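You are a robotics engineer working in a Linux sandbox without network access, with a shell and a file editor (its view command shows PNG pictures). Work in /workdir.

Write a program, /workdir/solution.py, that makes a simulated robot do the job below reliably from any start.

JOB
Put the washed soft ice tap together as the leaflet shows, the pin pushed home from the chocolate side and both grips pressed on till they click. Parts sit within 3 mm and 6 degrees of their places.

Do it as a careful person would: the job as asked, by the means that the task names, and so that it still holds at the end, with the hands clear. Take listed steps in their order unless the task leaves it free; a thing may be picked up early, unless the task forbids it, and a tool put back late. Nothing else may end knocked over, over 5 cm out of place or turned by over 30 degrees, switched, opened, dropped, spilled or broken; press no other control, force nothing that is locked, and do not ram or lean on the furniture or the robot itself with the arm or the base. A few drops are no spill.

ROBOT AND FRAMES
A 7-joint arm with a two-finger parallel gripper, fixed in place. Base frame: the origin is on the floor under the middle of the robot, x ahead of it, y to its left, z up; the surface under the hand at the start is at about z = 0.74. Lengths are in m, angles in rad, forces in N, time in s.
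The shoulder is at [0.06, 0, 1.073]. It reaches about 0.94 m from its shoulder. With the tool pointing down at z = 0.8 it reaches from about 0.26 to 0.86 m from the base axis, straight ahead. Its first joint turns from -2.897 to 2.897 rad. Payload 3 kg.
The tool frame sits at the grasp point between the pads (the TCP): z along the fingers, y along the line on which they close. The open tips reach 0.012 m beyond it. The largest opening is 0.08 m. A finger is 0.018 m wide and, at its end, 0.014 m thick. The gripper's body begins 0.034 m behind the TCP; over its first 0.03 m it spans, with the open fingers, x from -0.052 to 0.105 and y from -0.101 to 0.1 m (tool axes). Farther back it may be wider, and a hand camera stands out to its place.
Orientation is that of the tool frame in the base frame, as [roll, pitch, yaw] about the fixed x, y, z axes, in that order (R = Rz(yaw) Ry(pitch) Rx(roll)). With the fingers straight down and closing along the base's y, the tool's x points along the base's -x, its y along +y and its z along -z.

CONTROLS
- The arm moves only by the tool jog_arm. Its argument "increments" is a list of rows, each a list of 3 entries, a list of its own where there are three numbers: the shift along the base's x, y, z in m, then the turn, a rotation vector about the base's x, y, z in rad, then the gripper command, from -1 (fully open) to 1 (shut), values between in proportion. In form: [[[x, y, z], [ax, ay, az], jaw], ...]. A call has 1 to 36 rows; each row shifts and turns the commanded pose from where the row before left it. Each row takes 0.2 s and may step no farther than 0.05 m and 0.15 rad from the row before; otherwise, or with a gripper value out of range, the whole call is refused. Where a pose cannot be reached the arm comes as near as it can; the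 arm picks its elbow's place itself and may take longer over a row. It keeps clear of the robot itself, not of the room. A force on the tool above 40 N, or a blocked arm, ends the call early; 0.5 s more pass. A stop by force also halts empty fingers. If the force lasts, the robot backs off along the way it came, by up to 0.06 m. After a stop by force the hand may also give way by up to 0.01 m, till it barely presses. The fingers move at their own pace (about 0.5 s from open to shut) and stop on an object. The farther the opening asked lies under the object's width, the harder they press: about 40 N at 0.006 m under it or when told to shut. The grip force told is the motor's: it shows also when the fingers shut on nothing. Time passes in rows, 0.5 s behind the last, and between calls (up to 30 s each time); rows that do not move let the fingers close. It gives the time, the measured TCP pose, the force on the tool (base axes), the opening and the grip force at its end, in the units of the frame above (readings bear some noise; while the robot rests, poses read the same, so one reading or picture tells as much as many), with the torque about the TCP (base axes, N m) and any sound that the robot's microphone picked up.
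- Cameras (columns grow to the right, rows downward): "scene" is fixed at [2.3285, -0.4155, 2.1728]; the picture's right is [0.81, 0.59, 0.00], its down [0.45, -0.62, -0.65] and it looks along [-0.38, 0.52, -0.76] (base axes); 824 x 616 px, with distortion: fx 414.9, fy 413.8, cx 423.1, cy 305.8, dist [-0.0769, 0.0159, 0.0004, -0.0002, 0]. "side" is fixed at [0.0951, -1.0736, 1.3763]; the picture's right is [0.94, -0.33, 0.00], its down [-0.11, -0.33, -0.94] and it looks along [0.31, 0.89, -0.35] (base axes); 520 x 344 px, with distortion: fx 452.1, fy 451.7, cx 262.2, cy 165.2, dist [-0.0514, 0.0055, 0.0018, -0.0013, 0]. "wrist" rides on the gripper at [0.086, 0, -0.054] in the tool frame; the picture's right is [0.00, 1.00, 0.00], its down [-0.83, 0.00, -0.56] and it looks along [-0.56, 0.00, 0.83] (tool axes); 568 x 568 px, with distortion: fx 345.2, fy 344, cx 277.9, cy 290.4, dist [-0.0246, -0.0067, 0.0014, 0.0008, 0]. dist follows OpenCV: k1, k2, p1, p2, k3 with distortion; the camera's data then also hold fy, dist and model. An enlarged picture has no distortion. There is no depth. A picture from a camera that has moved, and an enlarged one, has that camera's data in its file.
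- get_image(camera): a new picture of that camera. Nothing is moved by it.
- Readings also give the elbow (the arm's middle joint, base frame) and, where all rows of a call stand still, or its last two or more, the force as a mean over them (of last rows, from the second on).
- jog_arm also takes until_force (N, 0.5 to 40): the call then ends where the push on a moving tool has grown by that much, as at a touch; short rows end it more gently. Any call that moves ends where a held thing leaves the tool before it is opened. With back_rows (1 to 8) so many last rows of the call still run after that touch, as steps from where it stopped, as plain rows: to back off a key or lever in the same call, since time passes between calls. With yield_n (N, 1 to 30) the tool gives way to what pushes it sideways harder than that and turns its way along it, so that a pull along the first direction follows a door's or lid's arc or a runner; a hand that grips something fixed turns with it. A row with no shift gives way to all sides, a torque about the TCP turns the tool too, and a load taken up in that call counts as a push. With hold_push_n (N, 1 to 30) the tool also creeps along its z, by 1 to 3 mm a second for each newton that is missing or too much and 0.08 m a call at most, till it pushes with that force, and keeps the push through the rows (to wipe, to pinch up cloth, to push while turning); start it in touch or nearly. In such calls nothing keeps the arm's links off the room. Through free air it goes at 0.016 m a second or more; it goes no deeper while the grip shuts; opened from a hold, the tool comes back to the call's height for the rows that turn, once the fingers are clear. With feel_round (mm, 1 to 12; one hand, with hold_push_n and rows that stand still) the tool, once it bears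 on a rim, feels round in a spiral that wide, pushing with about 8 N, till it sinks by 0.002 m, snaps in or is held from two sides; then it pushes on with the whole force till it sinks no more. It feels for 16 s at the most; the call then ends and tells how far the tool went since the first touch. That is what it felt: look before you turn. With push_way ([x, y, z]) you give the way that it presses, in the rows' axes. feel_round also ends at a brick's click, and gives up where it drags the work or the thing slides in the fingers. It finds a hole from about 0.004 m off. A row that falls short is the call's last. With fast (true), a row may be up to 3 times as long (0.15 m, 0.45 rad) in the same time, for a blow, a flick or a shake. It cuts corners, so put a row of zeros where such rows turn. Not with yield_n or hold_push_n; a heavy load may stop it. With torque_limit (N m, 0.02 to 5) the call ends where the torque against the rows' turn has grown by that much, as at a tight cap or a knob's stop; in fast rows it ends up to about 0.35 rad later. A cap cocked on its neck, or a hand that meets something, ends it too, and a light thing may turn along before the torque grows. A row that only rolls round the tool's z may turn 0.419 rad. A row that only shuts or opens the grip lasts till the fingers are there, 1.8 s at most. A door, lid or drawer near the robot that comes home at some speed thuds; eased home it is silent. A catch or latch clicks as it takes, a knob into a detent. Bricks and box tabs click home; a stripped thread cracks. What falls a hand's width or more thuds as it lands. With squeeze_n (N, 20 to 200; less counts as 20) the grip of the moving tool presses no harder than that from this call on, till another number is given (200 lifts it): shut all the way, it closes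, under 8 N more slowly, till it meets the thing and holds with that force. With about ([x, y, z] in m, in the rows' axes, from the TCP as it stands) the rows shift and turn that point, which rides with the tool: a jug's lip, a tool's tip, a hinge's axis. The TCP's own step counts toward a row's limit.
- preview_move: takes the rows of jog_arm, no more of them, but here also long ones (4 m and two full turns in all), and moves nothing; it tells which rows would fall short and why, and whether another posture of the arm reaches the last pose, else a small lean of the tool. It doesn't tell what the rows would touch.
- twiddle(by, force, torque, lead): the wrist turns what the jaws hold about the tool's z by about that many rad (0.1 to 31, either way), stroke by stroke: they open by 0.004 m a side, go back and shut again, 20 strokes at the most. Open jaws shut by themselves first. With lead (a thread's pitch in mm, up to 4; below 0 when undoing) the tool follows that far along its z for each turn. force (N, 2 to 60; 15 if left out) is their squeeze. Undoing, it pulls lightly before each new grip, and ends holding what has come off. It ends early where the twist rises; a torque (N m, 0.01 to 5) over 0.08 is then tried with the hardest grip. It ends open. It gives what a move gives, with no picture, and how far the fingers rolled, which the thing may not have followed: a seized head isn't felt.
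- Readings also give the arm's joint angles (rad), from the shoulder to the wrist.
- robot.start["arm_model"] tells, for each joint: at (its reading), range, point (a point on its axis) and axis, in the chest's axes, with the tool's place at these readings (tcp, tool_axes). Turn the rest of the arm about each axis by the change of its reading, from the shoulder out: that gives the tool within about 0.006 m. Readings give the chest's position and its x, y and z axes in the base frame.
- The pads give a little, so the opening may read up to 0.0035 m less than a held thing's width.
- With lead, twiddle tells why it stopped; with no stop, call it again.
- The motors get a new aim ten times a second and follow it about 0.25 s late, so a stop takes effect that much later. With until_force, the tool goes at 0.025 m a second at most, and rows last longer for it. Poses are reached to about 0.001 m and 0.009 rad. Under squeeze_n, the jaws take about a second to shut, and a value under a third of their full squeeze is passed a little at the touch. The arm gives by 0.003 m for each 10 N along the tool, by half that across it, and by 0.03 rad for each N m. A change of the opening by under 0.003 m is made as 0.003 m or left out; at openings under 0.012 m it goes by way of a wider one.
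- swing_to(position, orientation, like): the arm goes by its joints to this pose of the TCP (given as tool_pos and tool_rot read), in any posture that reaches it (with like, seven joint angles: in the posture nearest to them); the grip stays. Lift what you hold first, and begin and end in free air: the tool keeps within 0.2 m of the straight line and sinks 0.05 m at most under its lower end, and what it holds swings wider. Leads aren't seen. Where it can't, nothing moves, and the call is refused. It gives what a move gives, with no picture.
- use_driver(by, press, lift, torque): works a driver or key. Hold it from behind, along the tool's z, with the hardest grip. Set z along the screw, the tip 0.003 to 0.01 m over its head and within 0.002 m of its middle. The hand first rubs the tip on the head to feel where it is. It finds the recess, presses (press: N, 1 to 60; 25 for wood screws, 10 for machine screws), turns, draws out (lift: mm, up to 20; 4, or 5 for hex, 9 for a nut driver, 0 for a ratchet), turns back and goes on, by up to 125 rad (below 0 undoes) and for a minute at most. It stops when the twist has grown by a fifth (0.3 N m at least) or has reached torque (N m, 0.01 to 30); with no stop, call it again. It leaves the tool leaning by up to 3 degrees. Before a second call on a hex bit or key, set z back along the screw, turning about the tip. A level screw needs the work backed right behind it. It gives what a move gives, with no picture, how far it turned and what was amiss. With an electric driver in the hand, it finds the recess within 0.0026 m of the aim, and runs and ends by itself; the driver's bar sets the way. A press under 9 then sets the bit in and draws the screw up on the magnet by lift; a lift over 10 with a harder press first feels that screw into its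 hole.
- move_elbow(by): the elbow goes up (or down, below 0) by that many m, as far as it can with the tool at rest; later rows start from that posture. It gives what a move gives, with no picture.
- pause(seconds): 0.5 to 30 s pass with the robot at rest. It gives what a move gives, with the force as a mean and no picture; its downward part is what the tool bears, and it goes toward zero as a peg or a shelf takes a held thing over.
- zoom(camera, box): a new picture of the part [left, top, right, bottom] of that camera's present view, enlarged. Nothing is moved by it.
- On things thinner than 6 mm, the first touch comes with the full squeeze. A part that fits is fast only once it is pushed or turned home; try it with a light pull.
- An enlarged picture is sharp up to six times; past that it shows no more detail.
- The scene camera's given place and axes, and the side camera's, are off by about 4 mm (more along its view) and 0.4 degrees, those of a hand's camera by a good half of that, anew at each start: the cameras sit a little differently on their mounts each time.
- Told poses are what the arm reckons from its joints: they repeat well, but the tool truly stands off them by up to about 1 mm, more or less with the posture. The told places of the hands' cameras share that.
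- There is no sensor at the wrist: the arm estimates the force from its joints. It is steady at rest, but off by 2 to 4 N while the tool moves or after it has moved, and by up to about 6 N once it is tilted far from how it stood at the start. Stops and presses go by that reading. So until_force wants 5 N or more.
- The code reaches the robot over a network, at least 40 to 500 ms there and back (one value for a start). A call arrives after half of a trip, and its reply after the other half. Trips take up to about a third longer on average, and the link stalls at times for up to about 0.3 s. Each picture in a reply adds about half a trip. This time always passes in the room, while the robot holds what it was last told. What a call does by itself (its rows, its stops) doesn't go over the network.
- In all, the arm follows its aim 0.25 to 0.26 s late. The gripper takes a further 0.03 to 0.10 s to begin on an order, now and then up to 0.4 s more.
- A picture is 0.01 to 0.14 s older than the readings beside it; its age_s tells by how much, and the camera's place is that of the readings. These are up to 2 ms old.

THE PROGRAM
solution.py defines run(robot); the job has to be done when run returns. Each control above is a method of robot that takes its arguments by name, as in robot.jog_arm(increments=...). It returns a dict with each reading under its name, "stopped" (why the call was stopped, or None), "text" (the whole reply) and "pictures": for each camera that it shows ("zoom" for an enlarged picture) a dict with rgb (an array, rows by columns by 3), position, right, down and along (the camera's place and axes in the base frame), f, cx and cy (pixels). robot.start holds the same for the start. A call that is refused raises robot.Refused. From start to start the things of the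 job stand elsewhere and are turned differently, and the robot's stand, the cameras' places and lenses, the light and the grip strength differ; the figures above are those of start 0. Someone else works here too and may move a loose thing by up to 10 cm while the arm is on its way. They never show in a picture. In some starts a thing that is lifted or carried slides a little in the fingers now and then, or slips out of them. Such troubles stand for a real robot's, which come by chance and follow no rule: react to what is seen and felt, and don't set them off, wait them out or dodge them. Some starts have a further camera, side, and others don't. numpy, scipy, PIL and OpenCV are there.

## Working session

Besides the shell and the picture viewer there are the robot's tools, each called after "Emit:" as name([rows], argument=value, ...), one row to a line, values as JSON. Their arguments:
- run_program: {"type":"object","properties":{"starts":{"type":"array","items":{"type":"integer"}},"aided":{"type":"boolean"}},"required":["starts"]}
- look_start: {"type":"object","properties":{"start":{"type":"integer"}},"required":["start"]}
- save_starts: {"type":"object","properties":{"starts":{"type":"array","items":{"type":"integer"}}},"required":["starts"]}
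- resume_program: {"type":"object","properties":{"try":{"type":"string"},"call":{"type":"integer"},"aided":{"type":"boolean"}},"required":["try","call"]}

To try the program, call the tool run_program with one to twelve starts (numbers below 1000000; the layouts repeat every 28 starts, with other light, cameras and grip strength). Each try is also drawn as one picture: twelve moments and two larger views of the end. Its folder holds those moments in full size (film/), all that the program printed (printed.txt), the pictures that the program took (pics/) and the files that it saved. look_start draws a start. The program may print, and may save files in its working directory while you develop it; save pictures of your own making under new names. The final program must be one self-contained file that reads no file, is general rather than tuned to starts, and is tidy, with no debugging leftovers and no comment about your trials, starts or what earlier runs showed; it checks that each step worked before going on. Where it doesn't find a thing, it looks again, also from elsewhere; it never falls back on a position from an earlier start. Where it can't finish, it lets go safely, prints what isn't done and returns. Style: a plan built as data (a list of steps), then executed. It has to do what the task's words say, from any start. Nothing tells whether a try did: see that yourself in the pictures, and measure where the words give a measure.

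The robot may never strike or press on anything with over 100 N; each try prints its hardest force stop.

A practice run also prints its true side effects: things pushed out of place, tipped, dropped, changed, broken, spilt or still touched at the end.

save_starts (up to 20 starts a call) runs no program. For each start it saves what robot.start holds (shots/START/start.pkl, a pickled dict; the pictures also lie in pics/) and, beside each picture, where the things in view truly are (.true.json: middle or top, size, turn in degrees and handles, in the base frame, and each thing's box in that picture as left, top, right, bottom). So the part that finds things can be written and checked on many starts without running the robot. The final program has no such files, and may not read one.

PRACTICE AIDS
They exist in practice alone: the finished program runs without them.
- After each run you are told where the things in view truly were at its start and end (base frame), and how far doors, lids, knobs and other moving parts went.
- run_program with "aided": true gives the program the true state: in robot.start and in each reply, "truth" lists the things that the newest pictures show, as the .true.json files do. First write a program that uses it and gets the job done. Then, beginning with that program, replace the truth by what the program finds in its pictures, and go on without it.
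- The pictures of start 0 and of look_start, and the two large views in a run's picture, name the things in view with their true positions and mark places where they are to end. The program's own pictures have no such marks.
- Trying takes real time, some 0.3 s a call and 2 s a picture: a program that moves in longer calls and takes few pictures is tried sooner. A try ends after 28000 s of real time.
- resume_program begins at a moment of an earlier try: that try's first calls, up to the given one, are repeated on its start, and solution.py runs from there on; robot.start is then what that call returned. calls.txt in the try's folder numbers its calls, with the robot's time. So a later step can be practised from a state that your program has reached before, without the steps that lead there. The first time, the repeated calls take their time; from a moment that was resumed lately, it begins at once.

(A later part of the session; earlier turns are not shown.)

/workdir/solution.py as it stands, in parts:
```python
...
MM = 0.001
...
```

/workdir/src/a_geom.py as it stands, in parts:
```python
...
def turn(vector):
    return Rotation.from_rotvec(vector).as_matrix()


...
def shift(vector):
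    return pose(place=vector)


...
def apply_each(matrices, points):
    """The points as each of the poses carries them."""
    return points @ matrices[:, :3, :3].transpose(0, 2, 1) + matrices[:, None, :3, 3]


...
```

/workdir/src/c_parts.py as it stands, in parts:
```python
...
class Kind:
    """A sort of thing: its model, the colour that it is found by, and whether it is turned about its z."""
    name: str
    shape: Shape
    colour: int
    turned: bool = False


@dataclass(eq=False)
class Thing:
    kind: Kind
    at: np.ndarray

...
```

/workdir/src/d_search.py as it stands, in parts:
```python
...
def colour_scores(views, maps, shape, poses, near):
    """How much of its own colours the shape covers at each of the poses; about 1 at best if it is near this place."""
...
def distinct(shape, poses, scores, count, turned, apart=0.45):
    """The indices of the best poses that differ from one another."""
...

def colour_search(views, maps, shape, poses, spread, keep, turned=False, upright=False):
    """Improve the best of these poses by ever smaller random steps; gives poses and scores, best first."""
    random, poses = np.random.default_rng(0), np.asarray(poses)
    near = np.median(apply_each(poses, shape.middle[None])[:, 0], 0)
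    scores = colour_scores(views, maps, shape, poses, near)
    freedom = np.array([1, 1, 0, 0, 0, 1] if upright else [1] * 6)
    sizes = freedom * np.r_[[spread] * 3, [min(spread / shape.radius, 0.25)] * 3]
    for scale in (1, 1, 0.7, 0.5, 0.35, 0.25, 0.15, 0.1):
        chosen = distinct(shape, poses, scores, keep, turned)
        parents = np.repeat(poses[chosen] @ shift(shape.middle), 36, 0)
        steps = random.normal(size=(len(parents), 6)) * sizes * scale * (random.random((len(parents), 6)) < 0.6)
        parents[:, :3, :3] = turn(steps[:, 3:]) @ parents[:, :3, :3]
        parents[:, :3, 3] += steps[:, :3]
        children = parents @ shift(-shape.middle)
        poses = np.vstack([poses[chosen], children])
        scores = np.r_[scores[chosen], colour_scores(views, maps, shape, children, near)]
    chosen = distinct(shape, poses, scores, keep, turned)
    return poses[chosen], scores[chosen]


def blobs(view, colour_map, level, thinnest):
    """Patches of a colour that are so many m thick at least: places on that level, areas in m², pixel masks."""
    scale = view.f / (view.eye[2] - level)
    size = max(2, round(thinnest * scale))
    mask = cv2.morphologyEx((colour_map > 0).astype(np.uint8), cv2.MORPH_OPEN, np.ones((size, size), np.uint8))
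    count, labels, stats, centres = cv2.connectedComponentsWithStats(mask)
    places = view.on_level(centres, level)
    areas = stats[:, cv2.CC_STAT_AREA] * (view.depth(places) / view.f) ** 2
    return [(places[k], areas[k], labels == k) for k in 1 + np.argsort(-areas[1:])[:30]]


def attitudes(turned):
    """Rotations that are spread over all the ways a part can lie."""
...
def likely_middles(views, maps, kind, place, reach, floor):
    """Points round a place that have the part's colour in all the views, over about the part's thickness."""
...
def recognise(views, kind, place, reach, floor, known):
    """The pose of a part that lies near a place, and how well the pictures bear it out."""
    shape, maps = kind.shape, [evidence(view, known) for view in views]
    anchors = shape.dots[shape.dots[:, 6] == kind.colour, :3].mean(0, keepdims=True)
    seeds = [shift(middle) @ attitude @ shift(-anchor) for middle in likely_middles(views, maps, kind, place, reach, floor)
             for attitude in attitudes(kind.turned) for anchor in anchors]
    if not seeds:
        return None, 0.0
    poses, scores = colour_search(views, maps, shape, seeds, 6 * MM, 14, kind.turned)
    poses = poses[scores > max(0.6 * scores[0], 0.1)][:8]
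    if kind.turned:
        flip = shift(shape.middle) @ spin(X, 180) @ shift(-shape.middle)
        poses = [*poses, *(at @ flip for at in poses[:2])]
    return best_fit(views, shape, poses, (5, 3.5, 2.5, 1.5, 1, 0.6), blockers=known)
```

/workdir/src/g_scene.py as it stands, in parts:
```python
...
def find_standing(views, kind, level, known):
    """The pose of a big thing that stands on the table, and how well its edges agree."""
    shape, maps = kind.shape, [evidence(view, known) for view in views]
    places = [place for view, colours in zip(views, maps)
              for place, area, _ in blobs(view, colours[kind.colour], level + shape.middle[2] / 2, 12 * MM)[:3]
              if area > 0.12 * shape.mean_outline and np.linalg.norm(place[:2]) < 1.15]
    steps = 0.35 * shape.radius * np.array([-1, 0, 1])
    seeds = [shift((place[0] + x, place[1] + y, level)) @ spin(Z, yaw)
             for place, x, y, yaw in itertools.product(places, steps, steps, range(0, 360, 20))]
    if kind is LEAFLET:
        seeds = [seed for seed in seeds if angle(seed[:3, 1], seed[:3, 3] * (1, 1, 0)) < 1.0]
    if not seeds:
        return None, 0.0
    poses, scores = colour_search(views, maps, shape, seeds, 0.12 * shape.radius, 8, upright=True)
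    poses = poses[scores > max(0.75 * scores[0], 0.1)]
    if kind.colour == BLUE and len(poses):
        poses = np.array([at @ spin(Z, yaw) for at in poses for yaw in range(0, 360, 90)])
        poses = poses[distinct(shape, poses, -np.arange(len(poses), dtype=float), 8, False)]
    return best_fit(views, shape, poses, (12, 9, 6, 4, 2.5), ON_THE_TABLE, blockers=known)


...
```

View /workdir/v/a.png

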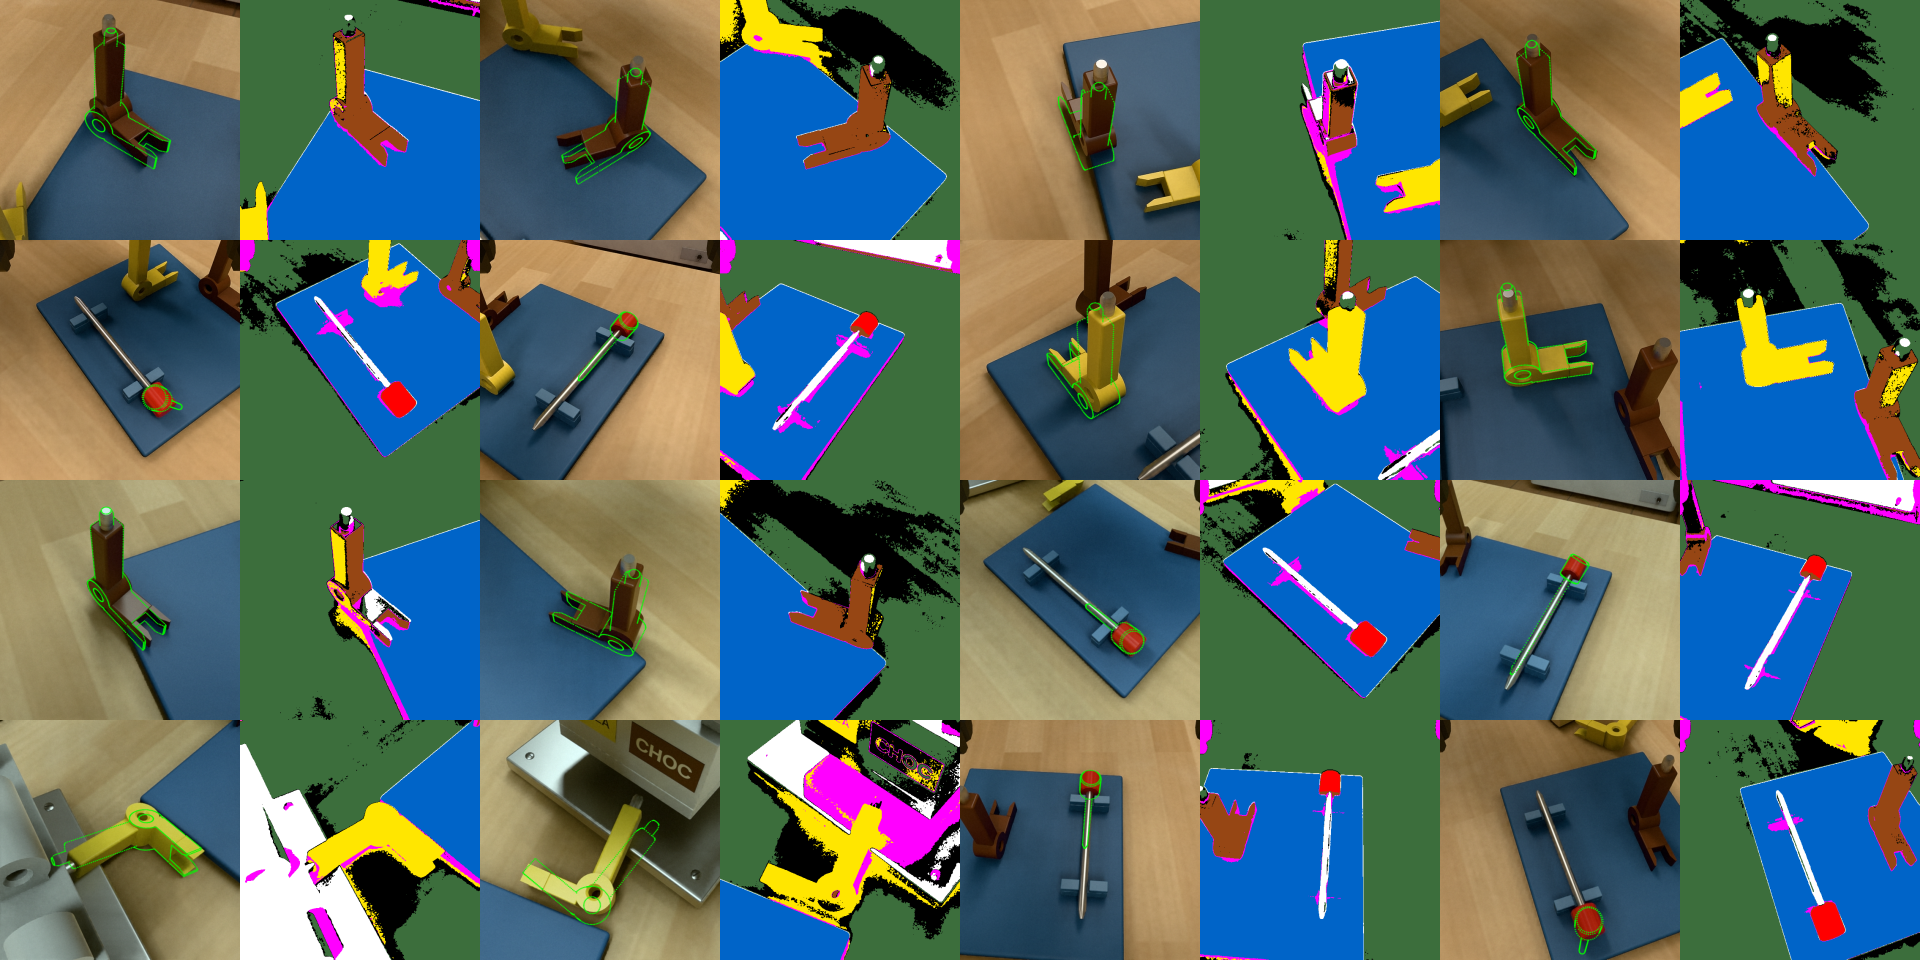

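```bash
cd /workdir; python3 - <<'E'
s=open('src/d_search.py').read()
a=s.index('def colour_search('); b=s.index('def blobs(')
s=s[:a]+'''def colour_search(views, maps, kind, poses, spread, keep, floor=None):
    """Let the best of these poses climb by ever smaller random steps; gives poses and scores, best first.

    A part may turn any way and stays above the floor; without a floor the thing only slides and spins.
    """
    random, shape, anchor = np.random.default_rng(0), kind.shape, kind.anchor
    sizes = np.r_[[spread] * 3, [min(1.2 * spread / shape.radius, 0.25)] * 3]
    sizes *= (1, 1, 0, 0, 0, 1) if floor is None else 1

    def stepped(parents, steps):
        moved = parents @ shift(anchor)
        moved[:, :3, :3] = turn(steps[:, 3:]) @ moved[:, :3, :3]
        moved[:, :3, 3] += steps[:, :3]
        moved = moved @ shift(-anchor)
        if floor is not None:
            moved[:, 2, 3] = np.maximum(moved[:, 2, 3], floor - (moved[:, 2, :3] @ shape.dots[:, :3].T).min(1))
        return moved

    poses = stepped(np.asarray(poses), np.zeros((len(poses), 6)))
    near = np.median(apply_each(poses, anchor[None])[:, 0], 0)
    for count, scales in ((3 * keep, (1, 1, 0.8, 0.8)), (keep, (0.8, 0.6, 0.6, 0.5, 0.4, 0.3, 0.2, 0.15)), (keep, ())):
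        scores = colour_scores(views, maps, shape, poses, near)
        chosen = distinct(shape, poses, scores, count, kind.turned)
        poses, scores = poses[chosen], scores[chosen]
        for scale in scales:
            steps = random.normal(size=(len(poses), 30, 6)) * sizes * scale
            children = stepped(np.repeat(poses, 30, 0), steps.reshape(-1, 6))
            best = np.argsort(-colour_scores(views, maps, shape, children, near).reshape(-1, 30))[:, :5]
            poses = stepped(poses, np.take_along_axis(steps, best[..., None], 1).mean(1))
    return poses, scores


'''+s[b:]
s=s.replace('''    anchors = shape.dots[shape.dots[:, 6] == kind.colour, :3].mean(0, keepdims=True)
    seeds = [shift(middle) @ attitude @ shift(-anchor) for middle in likely_middles(views, maps, kind, place, reach, floor)
             for attitude in attitudes(kind.turned) for anchor in anchors]''','''    seeds = [shift(middle) @ attitude @ shift(-kind.anchor) for attitude in attitudes(kind.turned)
             for middle in likely_middles(views, maps, kind, place, reach, floor)]''')
s=s.replace('''    seeds = [shift(middle) @ attitude @ shift(-kind.anchor) for attitude in attitudes(kind.turned)
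             for middle in likely_middles(views, maps, kind, place, reach, floor)]''','''    middles = likely_middles(views, maps, kind, place, reach, floor)
    seeds = [shift(middle) @ attitude @ shift(-kind.anchor) for attitude in attitudes(kind.turned) for middle in middles]''')
s=s.replace("colour_search(views, maps, shape, seeds, 6 * MM, 14, kind.turned)","colour_search(views, maps, kind, seeds, 6 * MM, 10, floor)")
open('src/d_search.py','w').write(s)
s=open('src/g_scene.py').read()
s=s.replace("colour_search(views, maps, shape, seeds, 0.12 * shape.radius, 8, upright=True)","colour_search(views, maps, kind, seeds, 0.1 * shape.radius, 4)")
s=s.replace("poses = poses[scores > max(0.75 * scores[0], 0.1)]","poses = poses[scores > max(0.6 * scores[0], 0.08)]")
open('src/g_scene.py','w').write(s)
s=open('src/c_parts.py').read()
s=s.replace('''    turned: bool = False
''','''    turned: bool = False

    @property
    def anchor(self):
        """The middle of its own colour."""
        return self.shape.dots[self.shape.dots[:, 6] == self.colour, :3].mean(0)
''')
open('src/c_parts.py','w').write(s)
E
python3 t10.py | sed 's/\[[^]]*\] \[[^]]*\] \[[^]]*\]//' & python3 t12.py 0 1 2 4 6 7 8 9 11 13 16 17 18 > v/o.txt; wait; cat v/o.txt
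```

```text
0   leafl [ 1. 15.] 0 lever [-2.  1.] -0 valve [-2. -1.] -0 7
1   leafl [2. 4.] 0 lever [-1. -0.] -0 valve [-2. -0.] 0 6
2   leafl [4. 3.] -0 lever [ 0. -1.] -0 valve [ 1. -4.] 0 6
4   leafl [ 2. -2.] 0 lever [-0. -2.] -0 valve [-0. -2.] -90 7
6   leafl [4. 2.] -0 lever [-1. -0.] -1 valve [ 1. -4.] -0 8
7   leafl [12.  9.] -3 lever [-0.  0.] -0 valve [ 1. -2.] 1 7
8   leafl [ 0. -2.] 0 lever [-3.  0.] -1 valve [-4. -1.] 1 7
9   leafl [ 7. 13.] -1 lever [ 1. -1.] -1 valve [ 2. -2.] -0 6
11   leafl [6. 2.] -0 lever [ 1. -1.] -1 valve [ 1. -1.] 0 6
13   leafl [ 3. -3.] -1 lever [-1. -0.] -0 valve [-1. -4.] 1 6
16   leafl [ 1. 21.] -0 lever [-1.  2.] -0 valve [-2.  2.] 1 6
17   leafl [-0.  5.] -0 lever [-1.  1.] -0 valve [-3. -0.] 0 6
18   leafl [3. 3.] 0 lever [-1. -1.] 0 valve [-0. -2.] -89 6
0: choc 0.91 pin 0.71 BAD[ 0. -0. -6.] 95/11 vani 0.95 grip 0.88 valv 0.93 valv 0.50 BAD[-0. -1.  9.] 179/0 grip 0.84 0.4
1: choc 0.65 BAD[-0.  6. -7.] 3/0 pin 0.83 vani 0.96 valv 0.89 grip 0.90 grip 0.93 valv 0.86 0.3
2: choc 0.90 pin 0.69 BAD[ 2.  2. -5.] 95/11 vani 0.90 valv 0.95 grip 0.86 valv 0.86 grip 0.87 0.5
4: pin 0.00 BAD[1000. 1000. 1000.] 0/11 choc 0.66 BAD[ 2.  2. -5.] 3/0 vani 0.34 BAD[ 4. -3. 31.] 79/92 grip 0.86 grip 0.90 valv 0.91 valv 0.00 BAD[1000. 1000. 1000.] 0/0 0.4
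6: choc 0.90 pin 0.60 BAD[ 4. -3. -1.] 84/11 vani 0.94 valv 0.67 grip 0.89 valv 0.87 grip 0.85 0.4
7: pin 0.00 BAD[1000. 1000. 1000.] 0/11 vani 0.93 choc 0.00 BAD[1000. 1000. 1000.] 0/0 valv 0.42 BAD[ 2.  0. 19.] 9/0 valv 0.87 BAD[ 3.  1. -1.] 90/90 grip 0.89 grip 0.92 0.5
8: pin 0.74 BAD[-1.  1. -3.] 92/11 choc 0.87 vani 0.36 BAD[ 4. -9. 22.] 77/92 grip 0.89 valv 0.94 grip 0.91 valv 0.85 0.5
9: choc 0.75 pin 0.80 vani 0.95 grip 0.84 grip 0.92 valv 0.87 valv 0.85 BAD[ 2. -2. -1.] 90/90 0.6
11: pin 0.00 BAD[1000. 1000. 1000.] 0/11 vani 0.94 choc 0.44 BAD[ 15. -15. -10.] 18/0 grip 0.85 valv 0.37 BAD[10. -2. 23.] 24/0 grip 0.72 valv 0.90 0.6
13: pin 0.80 vani 0.87 choc 0.35 BAD[-3. -6.  2.] 92/83 valv 0.32 BAD[-25.   2.  12.] 43/0 valv 0.94 grip 0.90 grip 0.89 0.5
16: pin 0.72 BAD[-0.  2. -7.] 96/11 choc 0.94 vani 0.37 BAD[ 2. -0. 12.] 89/92 valv 0.97 valv 0.92 grip 0.94 grip 0.95 0.4
17: choc 0.68 BAD[-1.  4. -1.] 5/0 pin 0.72 vani 0.77 valv 0.25 BAD[ 4. -4. 25.] 154/0 grip 0.81 grip 0.81 valv 0.87 0.5
18: pin 0.78 vani 0.93 choc 0.83 grip 0.92 grip 0.91 valv 0.82 valv 0.92 0.5
```

```bash
cd /workdir; ls; wc -l src/*.py; cat build.sh
```

```text
__pycache__
base.py
base2.py
build.sh
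corr0.pkl
dev.py
dimfit.py
mont.py
pics
res.pkl
runs
shots
solution.py
src
start0
summ.py
summ.txt
t1.py
t10.py
t11.py
t12.py
t2.py
t3.py
t4.py
t5.py
t6.py
t7.py
t8.py
t9.py
tail_data.py
v
  171 src/a_geom.py
  159 src/b_model.py
  131 src/c_parts.py
  240 src/d_fit.py
  122 src/d_search.py
   95 src/e_arm.py
  113 src/f_room.py
  180 src/g_scene.py
 1211 total
#!/bin/bash
# build.sh [dev tail files]
cd /workdir; cat src/[a-z]_*.py "$@" > solution.py; python3 -m py_compile solution.py && wc -l solution.py
```

```bash
cd /workdir; cat src/a_geom.py src/b_model.py src/c_parts.py
```

```text
import itertools
from contextlib import suppress
from dataclasses import dataclass, field
from functools import cached_property, lru_cache

import cv2
import numpy as np
from scipy import ndimage
from scipy.spatial import ConvexHull, cKDTree
from scipy.spatial.transform import Rotation

# ---------------------------------------------------------------- geometry

MM = 0.001
X, Y, Z = np.eye(3)


def unit(v):
    v = np.asarray(v, float)
    return v / np.maximum(np.linalg.norm(v, axis=-1, keepdims=True), 1e-12)


def turn(vector):
    return Rotation.from_rotvec(vector).as_matrix()


def turn_vector(matrix):
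    return Rotation.from_matrix(matrix).as_rotvec()


def cross_matrix(vector):
    return np.cross(np.eye(3), vector)


def angle(a, b):
    return np.arccos(np.clip(np.sum(unit(a) * unit(b), -1), -1, 1))


def pose(rotation=np.eye(3), place=(0, 0, 0)):
    matrix = np.eye(4)
    matrix[:3, :3], matrix[:3, 3] = rotation, place
    return matrix


def shift(vector):
    return pose(place=vector)


def spin(axis, degrees):
    return pose(turn(np.asarray(axis) * np.radians(degrees)))


def inverse(matrix):
    return np.linalg.inv(matrix)


def apply(matrix, points):
    return np.asarray(points) @ matrix[:3, :3].T + matrix[:3, 3]


def apply_each(matrices, points):
    """The points as each of the poses carries them."""
    return points @ matrices[:, :3, :3].transpose(0, 2, 1) + matrices[:, None, :3, 3]


def frame(z, y, place):
    """The pose with this z axis whose y axis comes nearest to the given one."""
    z = unit(z)
    x = unit(np.cross(y, z))
    return pose(np.column_stack([x, np.cross(z, x), z]), place)


def heading(radians):
    return np.array([np.cos(radians), np.sin(radians), 0.0])


def nudge(matrix, step):
    """Shift a pose by step[:3] and turn it about its own origin by step[3:], in the outer axes."""
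    return pose(turn(step[3:]) @ matrix[:3, :3], matrix[:3, 3] + step[:3])


def difference(to, start):
    """The step with which nudge takes start to the other pose."""
    return np.r_[to[:3, 3] - start[:3, 3], turn_vector(to[:3, :3] @ start[:3, :3].T)]


def between(start, end, count):
    """So many evenly spaced poses after start, up to end."""
    step = difference(end, start)
    return [nudge(start, step * k / count) for k in range(1, count + 1)]


class Kinematics:
    """Forward and inverse kinematics of the arm, for many postures at once."""

    REST = np.array([0.0, 0.0, 0.0, 2.0, 0.0, 1.1, -0.8])

    def __init__(self, start):
        model = start["arm_model"]
        chest = pose(np.array(start["chest axes"]).T, start["chest position"])
        self.zero = np.array(model["at"])
        self.low, self.high = np.array(model["range"]).T
        self.points = apply(chest, model["point"])
        self.axes = unit(np.array(model["axis"]) @ chest[:3, :3].T)
        axes = np.array(model["tool_axes"])
        self.tool = chest @ frame(axes[2], axes[1], model["tcp"])
        self.shoulder = self.points[1]
        self.cross = [cross_matrix(axis) for axis in self.axes]

    def forward(self, joints):
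        """Tool poses, and for each joint a point on its axis and the axis."""
        change = np.atleast_2d(joints) - self.zero
        count = len(change)
        rotation, place = np.tile(np.eye(3), (count, 1, 1)), np.zeros((count, 3))
        points, axes = np.empty((count, 7, 3)), np.empty((count, 7, 3))
        for j, cross in enumerate(self.cross):
            points[:, j], axes[:, j] = rotation @ self.points[j] + place, rotation @ self.axes[j]
            by = change[:, j, None, None]
            rotation = rotation @ (np.eye(3) + np.sin(by) * cross + (1 - np.cos(by)) * (cross @ cross))
            place = points[:, j] - rotation @ self.points[j]
        tools = np.tile(np.eye(4), (count, 1, 1))
        tools[:, :3, :3] = rotation @ self.tool[:3, :3]
        tools[:, :3, 3] = rotation @ self.tool[:3, 3] + place
        return tools, points, axes

    def margin(self, joints):
        """How far the postures keep from the joints' ends and from a stretched elbow, in rad."""
        ends = np.minimum(joints - self.low, self.high - joints).min(-1)
        return np.minimum(ends, joints[..., 3] - 0.5)

    def solve(self, targets, seeds, settle=0.0, rounds=30):
        """Postures near the seeds that reach the targets; settle draws them away from the joints' ends."""
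        targets, joints = np.asarray(targets), np.array(seeds, float)
        middle, half = (self.high + self.low) / 2, (self.high - self.low) / 2
        for k in range(rounds + 1):
            tools, points, axes = self.forward(joints)
            twist = turn_vector(targets[:, :3, :3] @ tools[:, :3, :3].transpose(0, 2, 1))
            error = np.concatenate([targets[:, :3, 3] - tools[:, :3, 3], 0.3 * twist], 1)
            if k == rounds:
                return joints, np.linalg.norm(error, axis=1) < 0.5 * MM
            jacobian = np.concatenate([np.cross(axes, tools[:, None, :3, 3] - points), 0.3 * axes], 2)
            wish = -((joints - middle) / half) ** 7 * 3
            wish[:, 2] -= 0.5 * joints[:, 2]
            wish = np.clip(wish, -0.6, 0.6) * (settle if k < rounds - 8 else 0.0)
            error -= np.einsum("nji,nj->ni", jacobian, wish)
            normal = jacobian.transpose(0, 2, 1) @ jacobian + 2e-4 * np.eye(6)
            step = (jacobian @ np.linalg.solve(normal, error[..., None]))[..., 0] + wish
            step *= np.minimum(1, 0.5 / np.abs(step).max(1, keepdims=True).clip(1e-9))
            joints = np.clip(joints + step, self.low + 0.01, self.high - 0.01)

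    def postures(self, targets):
        """For each target the handiest elbow-up posture, and its margin (below 0: out of reach)."""
        targets = np.asarray(targets)
        wrist = targets[:, :3, 3] - 0.2 * targets[:, :3, 2] - self.shoulder
        bearing = np.arctan2(wrist[:, 1], wrist[:, 0])
        best, best_margin = np.zeros((len(targets), 7)), np.full(len(targets), -1.0)
        for wrist_roll, wrist_bend in ((0.0, 1.1), (1.3, 1.0), (-1.3, 1.0)):
            todo = np.flatnonzero(best_margin < 0.25)
            if not len(todo):
                break
            seeds = np.tile(self.REST, (len(todo), 1))
            seeds[:, 0], seeds[:, 4], seeds[:, 5] = bearing[todo], wrist_roll, wrist_bend
            tools = self.forward(seeds)[0]
            wanted = targets[todo, :3, 0]
            seeds[:, 6] += np.arctan2(np.sum(wanted * tools[:, :3, 1], 1), np.sum(wanted * tools[:, :3, 0], 1))
            seeds[:, 6] = seeds[:, 6].clip(self.low[6] + 0.2, self.high[6] - 0.2)
            joints, reached = self.solve(targets[todo], seeds, settle=0.5)
            margin = np.where(reached & (np.abs(joints[:, 2]) < 1.3), self.margin(joints), -1.0)
            better = margin > best_margin[todo] + 0.03
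            best[todo[better]], best_margin[todo[better]] = joints[better], margin[better]
        return best, best_margin


# ---------------------------------------------------------------- shapes

WHITE, STEEL, YELLOW, BROWN, BLACK, RED, BLUE, WOOD, PAPER, PLAIN = range(10)


class Solid:
    """A convex piece of one colour: its corners, its bounding planes and points along its edges."""

    def __init__(self, points, colour):
        points = np.asarray(points, float) * MM
        hull = ConvexHull(points)
        self.colour = colour
        self.corners = points[hull.vertices]
        self.triangles, self.normals = points[hull.simplices], hull.equations[:, :3]
        self.planes = hull.equations[np.unique(hull.equations.round(5), axis=0, return_index=True)[1]]
        self.middle = (self.corners.min(0) + self.corners.max(0)) / 2
        self.radius = np.linalg.norm(self.corners - self.middle, axis=1).max()
        spacing = np.clip(self.radius / 20, 1.0 * MM, 4 * MM)
        edges = []
        for face, neighbours in enumerate(hull.neighbors):
            for corner, other in enumerate(neighbours):
                first, second = self.normals[[face, other]]
                if other > face and first @ second < 0.9999:
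                    a, b = points[np.delete(hull.simplices[face], corner)]
                    kind = CREASE if first @ second < 0.8 else SMOOTH
                    edges.append(edge_samples(a, b, first, second, kind, colour, spacing))
        self.edges = np.vstack(edges)

    def surface(self, spacing):
        """Evenly strewn points on the faces, as rows of place, normal and colour."""
        a, b, c = self.triangles.transpose(1, 0, 2)
        areas = np.cumsum(np.linalg.norm(np.cross(b - a, c - a), axis=1) / 2)
        k = np.arange(int(areas[-1] / spacing ** 2)) + 0.5
        face = np.searchsorted(areas, k * spacing ** 2)
        u, v = (k * 0.7548777) % 1, (k * 0.5698403) % 1
        u, v = np.where(u + v > 1, 1 - u, u)[:, None], np.where(u + v > 1, 1 - v, v)[:, None]
        points = a[face] + u * (b - a)[face] + v * (c - a)[face]
        return np.column_stack([points, self.normals[face], np.full(len(k), self.colour)])

    def hides(self, eye, points):
        """Which of the points lie behind this piece or inside it, seen from the eye."""
        rays, way = points - eye, self.middle - eye
        near = way @ way - (rays @ way) ** 2 / np.sum(rays * rays, 1) < self.radius ** 2
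        hidden = np.zeros(len(points), bool)
        if near.any():
            slope = rays[near] @ self.planes[:, :3].T
            slope[np.abs(slope) < 1e-12] = 1e-12
            cut = -(self.planes[:, :3] @ eye + self.planes[:, 3] + 0.08 * MM) / slope
            enter, leave = np.where(slope < 0, cut, 0).max(1), np.where(slope > 0, cut, 1).min(1)
            hidden[near] = np.maximum(enter, 0) < np.minimum(leave, 1)
        return hidden

    def distance(self, points):
        """A lower bound of the points' distance from the piece; below 0 inside it."""
        return (points @ self.planes[:, :3].T + self.planes[:, 3]).max(-1)


SMOOTH, CREASE, PAINTED = range(3)


def edge_samples(a, b, first, second, kind, colour, spacing=1.2 * MM):
    """Rows of a point on an edge, its way, the two faces' normals, its kind and its colour.

    For a painted line the second normal is the way out of the paint.
    """
    count = max(1, round(np.linalg.norm(b - a) / spacing))
    points = a + np.outer((np.arange(count) + 0.5) / count, b - a)
    return np.hstack([points, np.tile(np.r_[unit(b - a), first, second, kind, colour], (count, 1))])


def ring(radius, height, sides=40):
    t = np.arange(sides) * 2 * np.pi / sides
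    return np.column_stack([radius * np.cos(t), radius * np.sin(t), np.full(sides, float(height))])


def along_x(points):
    return np.asarray(points)[:, [2, 0, 1]]


def lathe(profile, sides=40):
    """The points of a body turned about z, from (radius, height) pairs."""
    return np.vstack([ring(radius, height, sides) for radius, height in profile])


def box(xs, ys, zs):
    return np.array(list(itertools.product(xs, ys, zs)), float)


def rounded_box(xs, ys, zs, radius):
    inner = box(*[(low + radius, high - radius) for low, high in (xs, ys, zs)])
    ball = lathe([(np.cos(t), np.sin(t)) for t in np.radians([-90, -60, -30, 0, 30, 60, 90])], 12)
    return (inner[:, None] + radius * ball).reshape(-1, 3)


def mark(outline, colour, normal=None, out=None):
    """The border of a patch on a flat face with this normal, or of a band round a barrel that ends this way."""
    outline = np.asarray(outline, float) * MM
    rows = []
    for a, b in zip(outline, np.roll(outline, -1, 0)):
        radial = unit((a + b) / 2 - outline.mean(0))
        rows.append(edge_samples(a, b, *((radial, out) if normal is None else (normal, radial)), PAINTED, colour))
    return np.vstack(rows)


class Shape:
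    """A thing's model: convex pieces, the lines that a camera sees on them, and points on their skin.

    Patches recolour the skin inside them; rough pieces only hide things and stand in the way.
    """

    def __init__(self, solids, marks=(), patches=(), rough=(), spacing=2.5, dots=220):
        self.solids = [*solids, *rough]
        self.corners = np.vstack([solid.corners for solid in self.solids])
        self.middle = (self.corners.min(0) + self.corners.max(0)) / 2
        self.radius = np.linalg.norm(self.corners - self.middle, axis=1).max()
        self.edges = np.vstack([*(solid.edges[self.bare(solid, solid.edges)] for solid in solids), *marks])
        skins = [solid.surface(spacing * MM) for solid in self.solids]
        skin = np.vstack([skin[self.bare(solid, skin)] for solid, skin in zip(self.solids, skins)])
        for patch in patches:
            skin[patch.distance(skin[:, :3]) < 0, 6] = patch.colour
        self.dots = skin[np.linspace(0, len(skin) - 1, dots).astype(int)]
        self.mean_outline = len(skin) * (spacing * MM) ** 2 / 4
        creases = [solid.edges[solid.edges[:, 12] == CREASE, :3] for solid in self.solids]
        cloud = np.vstack([*creases, skin[:, :3]])
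        self.cloud = cloud[np.unique((cloud / (1.4 * spacing * MM)).round(), axis=0, return_index=True)[1]]

    def bare(self, solid, rows):
        """Which of a piece's points lie in no other piece."""
        outside = [other.distance(rows[:, :3]) > 0.05 * MM for other in self.solids if other is not solid]
        return np.all(outside, 0) if outside else np.ones(len(rows), bool)

    def distance(self, points):
        return np.min([solid.distance(points) for solid in self.solids], 0)

    def hides(self, at, eye, points):
        local = inverse(at)
        eye, points = apply(local, eye), apply(local, points)
        return np.any([solid.hides(eye, points) for solid in self.solids], 0)

    def shown(self, at, eye, points, blockers):
        free = ~self.hides(at, eye, points)
        for shape, place in blockers:
            free[free] = ~shape.hides(place, eye, points[free])
        return free

    def lines(self, at, eye, blockers=()):
        """The edge points that show from the eye: places, ways, the way out of their colour, that colour."""
        sight = unit(apply(inverse(at), eye) - self.edges[:, :3])
        first, second = np.sum(self.edges[:, 6:9] * sight, 1), np.sum(self.edges[:, 9:12] * sight, 1)
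        kind = self.edges[:, 12]
        painted = (kind == PAINTED) & (first > 0.25)
        outline = (kind != PAINTED) & (first * second < 0)
        shows = painted | outline | ((kind == CREASE) & (np.minimum(first, second) > 0.15))
        shows[shows] = self.shown(at, eye, apply(at, self.edges[shows, :3]), blockers)
        edges = self.edges[shows]
        out = edges[:, 9:12] * (painted | outline)[shows, None] + edges[:, 6:9] * outline[shows, None]
        return apply(at, edges[:, :3]), edges[:, 3:6] @ at[:3, :3].T, out @ at[:3, :3].T, edges[:, 13].astype(int)


# ---------------------------------------------------------------- the things on the table (sizes in mm)

PLATE_TOP, DECK = 10, 97
PIVOT_Y, PIVOT_Z = -21.5, 108.2
BORE_X, BORE_Y = 28, 12.5
BLOCK_HALF = 52
STEM_TOP = 57


def valve_shape():
    """Origin under the foot, z toward the head."""
    return Shape([Solid(lathe([(9.5, 0), (12, 3.9), (12, 50.7)]), WHITE),
                  Solid(lathe([(4.9, 49), (4.9, 69)], 24), WHITE),
                  Solid(lathe([(12, 67), (12, 78)]), WHITE)],
                 [mark(ring(12.05, height), RED, out=way * Z)
                  for height, way in ((9.2, -1), (11.5, 1), (37.1, -1), (39.4, 1))])


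def lever_shape(colour):
    """Origin in the hub, x along the pin, y toward the fork, z along the stem."""
    prong = ((5.7, 27), (9, 27), (9, 43), (7.7, 43), (5.7, 38.5))
    return Shape([Solid(along_x(lathe([(11, -9), (11, 9)])), colour),
                  Solid(rounded_box((-7, 7), (-6, 6), (5, STEM_TOP), 1.7), colour),
                  Solid(box((-9, 9), (5, 28.4), (-11, -0.2)), colour),
                  *[Solid([(side * x, y, z) for x, y in prong for z in (-11, -0.2)], colour) for side in (-1, 1)],
                  Solid(lathe([(3.5, 55), (3.5, 64.8), (2.4, 67)], 24), STEEL)],
                 [mark(along_x(ring(4.9, side * 9)), PLAIN, side * X) for side in (-1, 1)])


def pin_shape():
    """Origin under the head, z toward the tip."""
    return Shape([Solid(lathe([(8, -20), (9, -19), (9, -1), (8, 0)]), RED),
                  Solid(lathe([(3, -1), (3, 102), (1.2, 109)], 24), STEEL)], spacing=2)


def grip_shape():
    """Origin in the mouth of the hole, z toward the dome."""
    return Shape([Solid(lathe([(10.4, 0), (11.9, 11.2), (12.4, 19.9), (11, 25), (4.6, 28)]), BLACK)],
                 [mark(ring(5.35, 0), PLAIN, -Z)], spacing=2)


def block_shape():
    """Origin under the plate's middle, x toward the chocolate side, y toward the back."""
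    front = -37.5
    solids = [Solid(box((-BLOCK_HALF, BLOCK_HALF), (front, 35.3), (37.8, DECK)), WHITE)]
    marks, patches = [], []
    pivot = np.array([0, PIVOT_Y, PIVOT_Z])
    for low, high in ((-BLOCK_HALF, -37.7), (-18.3, 18.3), (37.7, BLOCK_HALF)):
        solids.append(Solid(along_x(lathe([(11, low), (11, high)])) + pivot, WHITE))
        marks += [mark(along_x(ring(4.85, x)) + pivot, PLAIN, way) for x, way in ((low, -X), (high, X))]
    for side, colour in ((-1, YELLOW), (1, BROWN)):
        bore = np.array([side * BORE_X, BORE_Y, DECK])
        marks.append(mark(ring(12.4, 0) + bore, PLAIN, Z))
        patches.append(Solid(lathe([(12.4, -1), (12.4, 1)], 16) + bore, BLACK))
        label = [(side * x, front, z) for x, z in ((5, 61), (49, 61), (49, 83.2), (5, 83.2))]
        marks.append(mark(label, colour, -Y))
        patches.append(Solid(box((side * 5, side * 49), (front - 1, front + 1), (61, 83.2)), colour))
    solids.append(Solid(box((-35.2, 35.2), (35.3, 47), (PLATE_TOP, 90.5)), STEEL))
    return Shape(solids, marks, patches, [Solid(box((-85, 85), (-65, 65), (0, PLATE_TOP)), STEEL)],
                 spacing=4, dots=900)


def valve_board_shape():
    seats = [Solid(lathe([(16.5, 5), (16.5, 22)], 24) + (x, 42, 0), BLUE) for x in (-31, 31)]
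    pegs = [Solid(lathe([(3, 5), (3, 17)], 8) + (x, -35, 0), BLUE) for x in (-31, 31)]
    return Shape([Solid(box((-75, 75), (-75, 75), (0, 10)), BLUE), *seats, *pegs], spacing=5, dots=700)


def lever_board_shape():
    cradles = [Solid(box((x - 4, x + 4), (-61, -27), (5, 24)), BLUE) for x in (-43, 37)]
    return Shape([Solid(box((-85, 85), (-75, 75), (0, 10)), BLUE), *cradles], spacing=5, dots=700)


def leaflet_shape():
    """Origin under the middle of the stand, whose printed face looks along -y."""
    return Shape([Solid([(x, y, z) for x in (-210, 210) for y, z in ((-96.5, 0), (96.5, 0), (38, 265))], PAPER)],
                 spacing=9, dots=900)


def finger_pieces(side, opening, grown=0.0):
    """One finger in the tool's frame: the tip with the pad, and the shank that leans outward from it."""
    def piece(sections):
        return [(x * (half + grown), side * (opening / 2 / MM + y), z)
                for z, half, inner, outer in sections for x in (-1, 1) for y in (inner - grown, outer + grown)]
    return [piece([(11.5 + grown, 9, 0, 14), (-8 - grown, 9.5, 0, 15)]),
            piece([(-8, 9.5, 3, 15), (-24, 10.5, 11, 26), (-40, 10.5, 2, 26)])]


@lru_cache(maxsize=None)
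def fingers_shape(opening):
    """What the hand's camera sees of the hand, a little enlarged."""
    pieces = [piece for side in (-1, 1) for piece in finger_pieces(side, opening, 0.8)]
    pieces.append(box((-21, 21), (-102, 102), (-60, -33)))
    return Shape([Solid(piece, PLAIN) for piece in pieces], spacing=20)


@dataclass(frozen=True, eq=False)
class Kind:
    """A sort of thing: its model, the colour that it is found by, and whether it is turned about its z."""
    name: str
    shape: Shape
    colour: int
    turned: bool = False

    @property
    def anchor(self):
        """The middle of its own colour."""
        return self.shape.dots[self.shape.dots[:, 6] == self.colour, :3].mean(0)


@dataclass(eq=False)
class Thing:
    kind: Kind
    at: np.ndarray

    @property
    def middle(self):
        return apply(self.at, self.kind.shape.middle)


LEAFLET = Kind("leaflet", leaflet_shape(), PAPER)
BLOCK = Kind("tap block", block_shape(), WHITE)
LEVER_BOARD = Kind("lever board", lever_board_shape(), BLUE)
VALVE_BOARD = Kind("valve board", valve_board_shape(), BLUE)
VALVE = Kind("valve", valve_shape(), WHITE, turned=True)
VANILLA = Kind("vanilla lever", lever_shape(YELLOW), YELLOW)
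CHOCOLATE = Kind("chocolate lever", lever_shape(BROWN), BROWN)
PIN = Kind("pin", pin_shape(), RED, turned=True)
GRIP = Kind("grip", grip_shape(), BLACK, turned=True)
```

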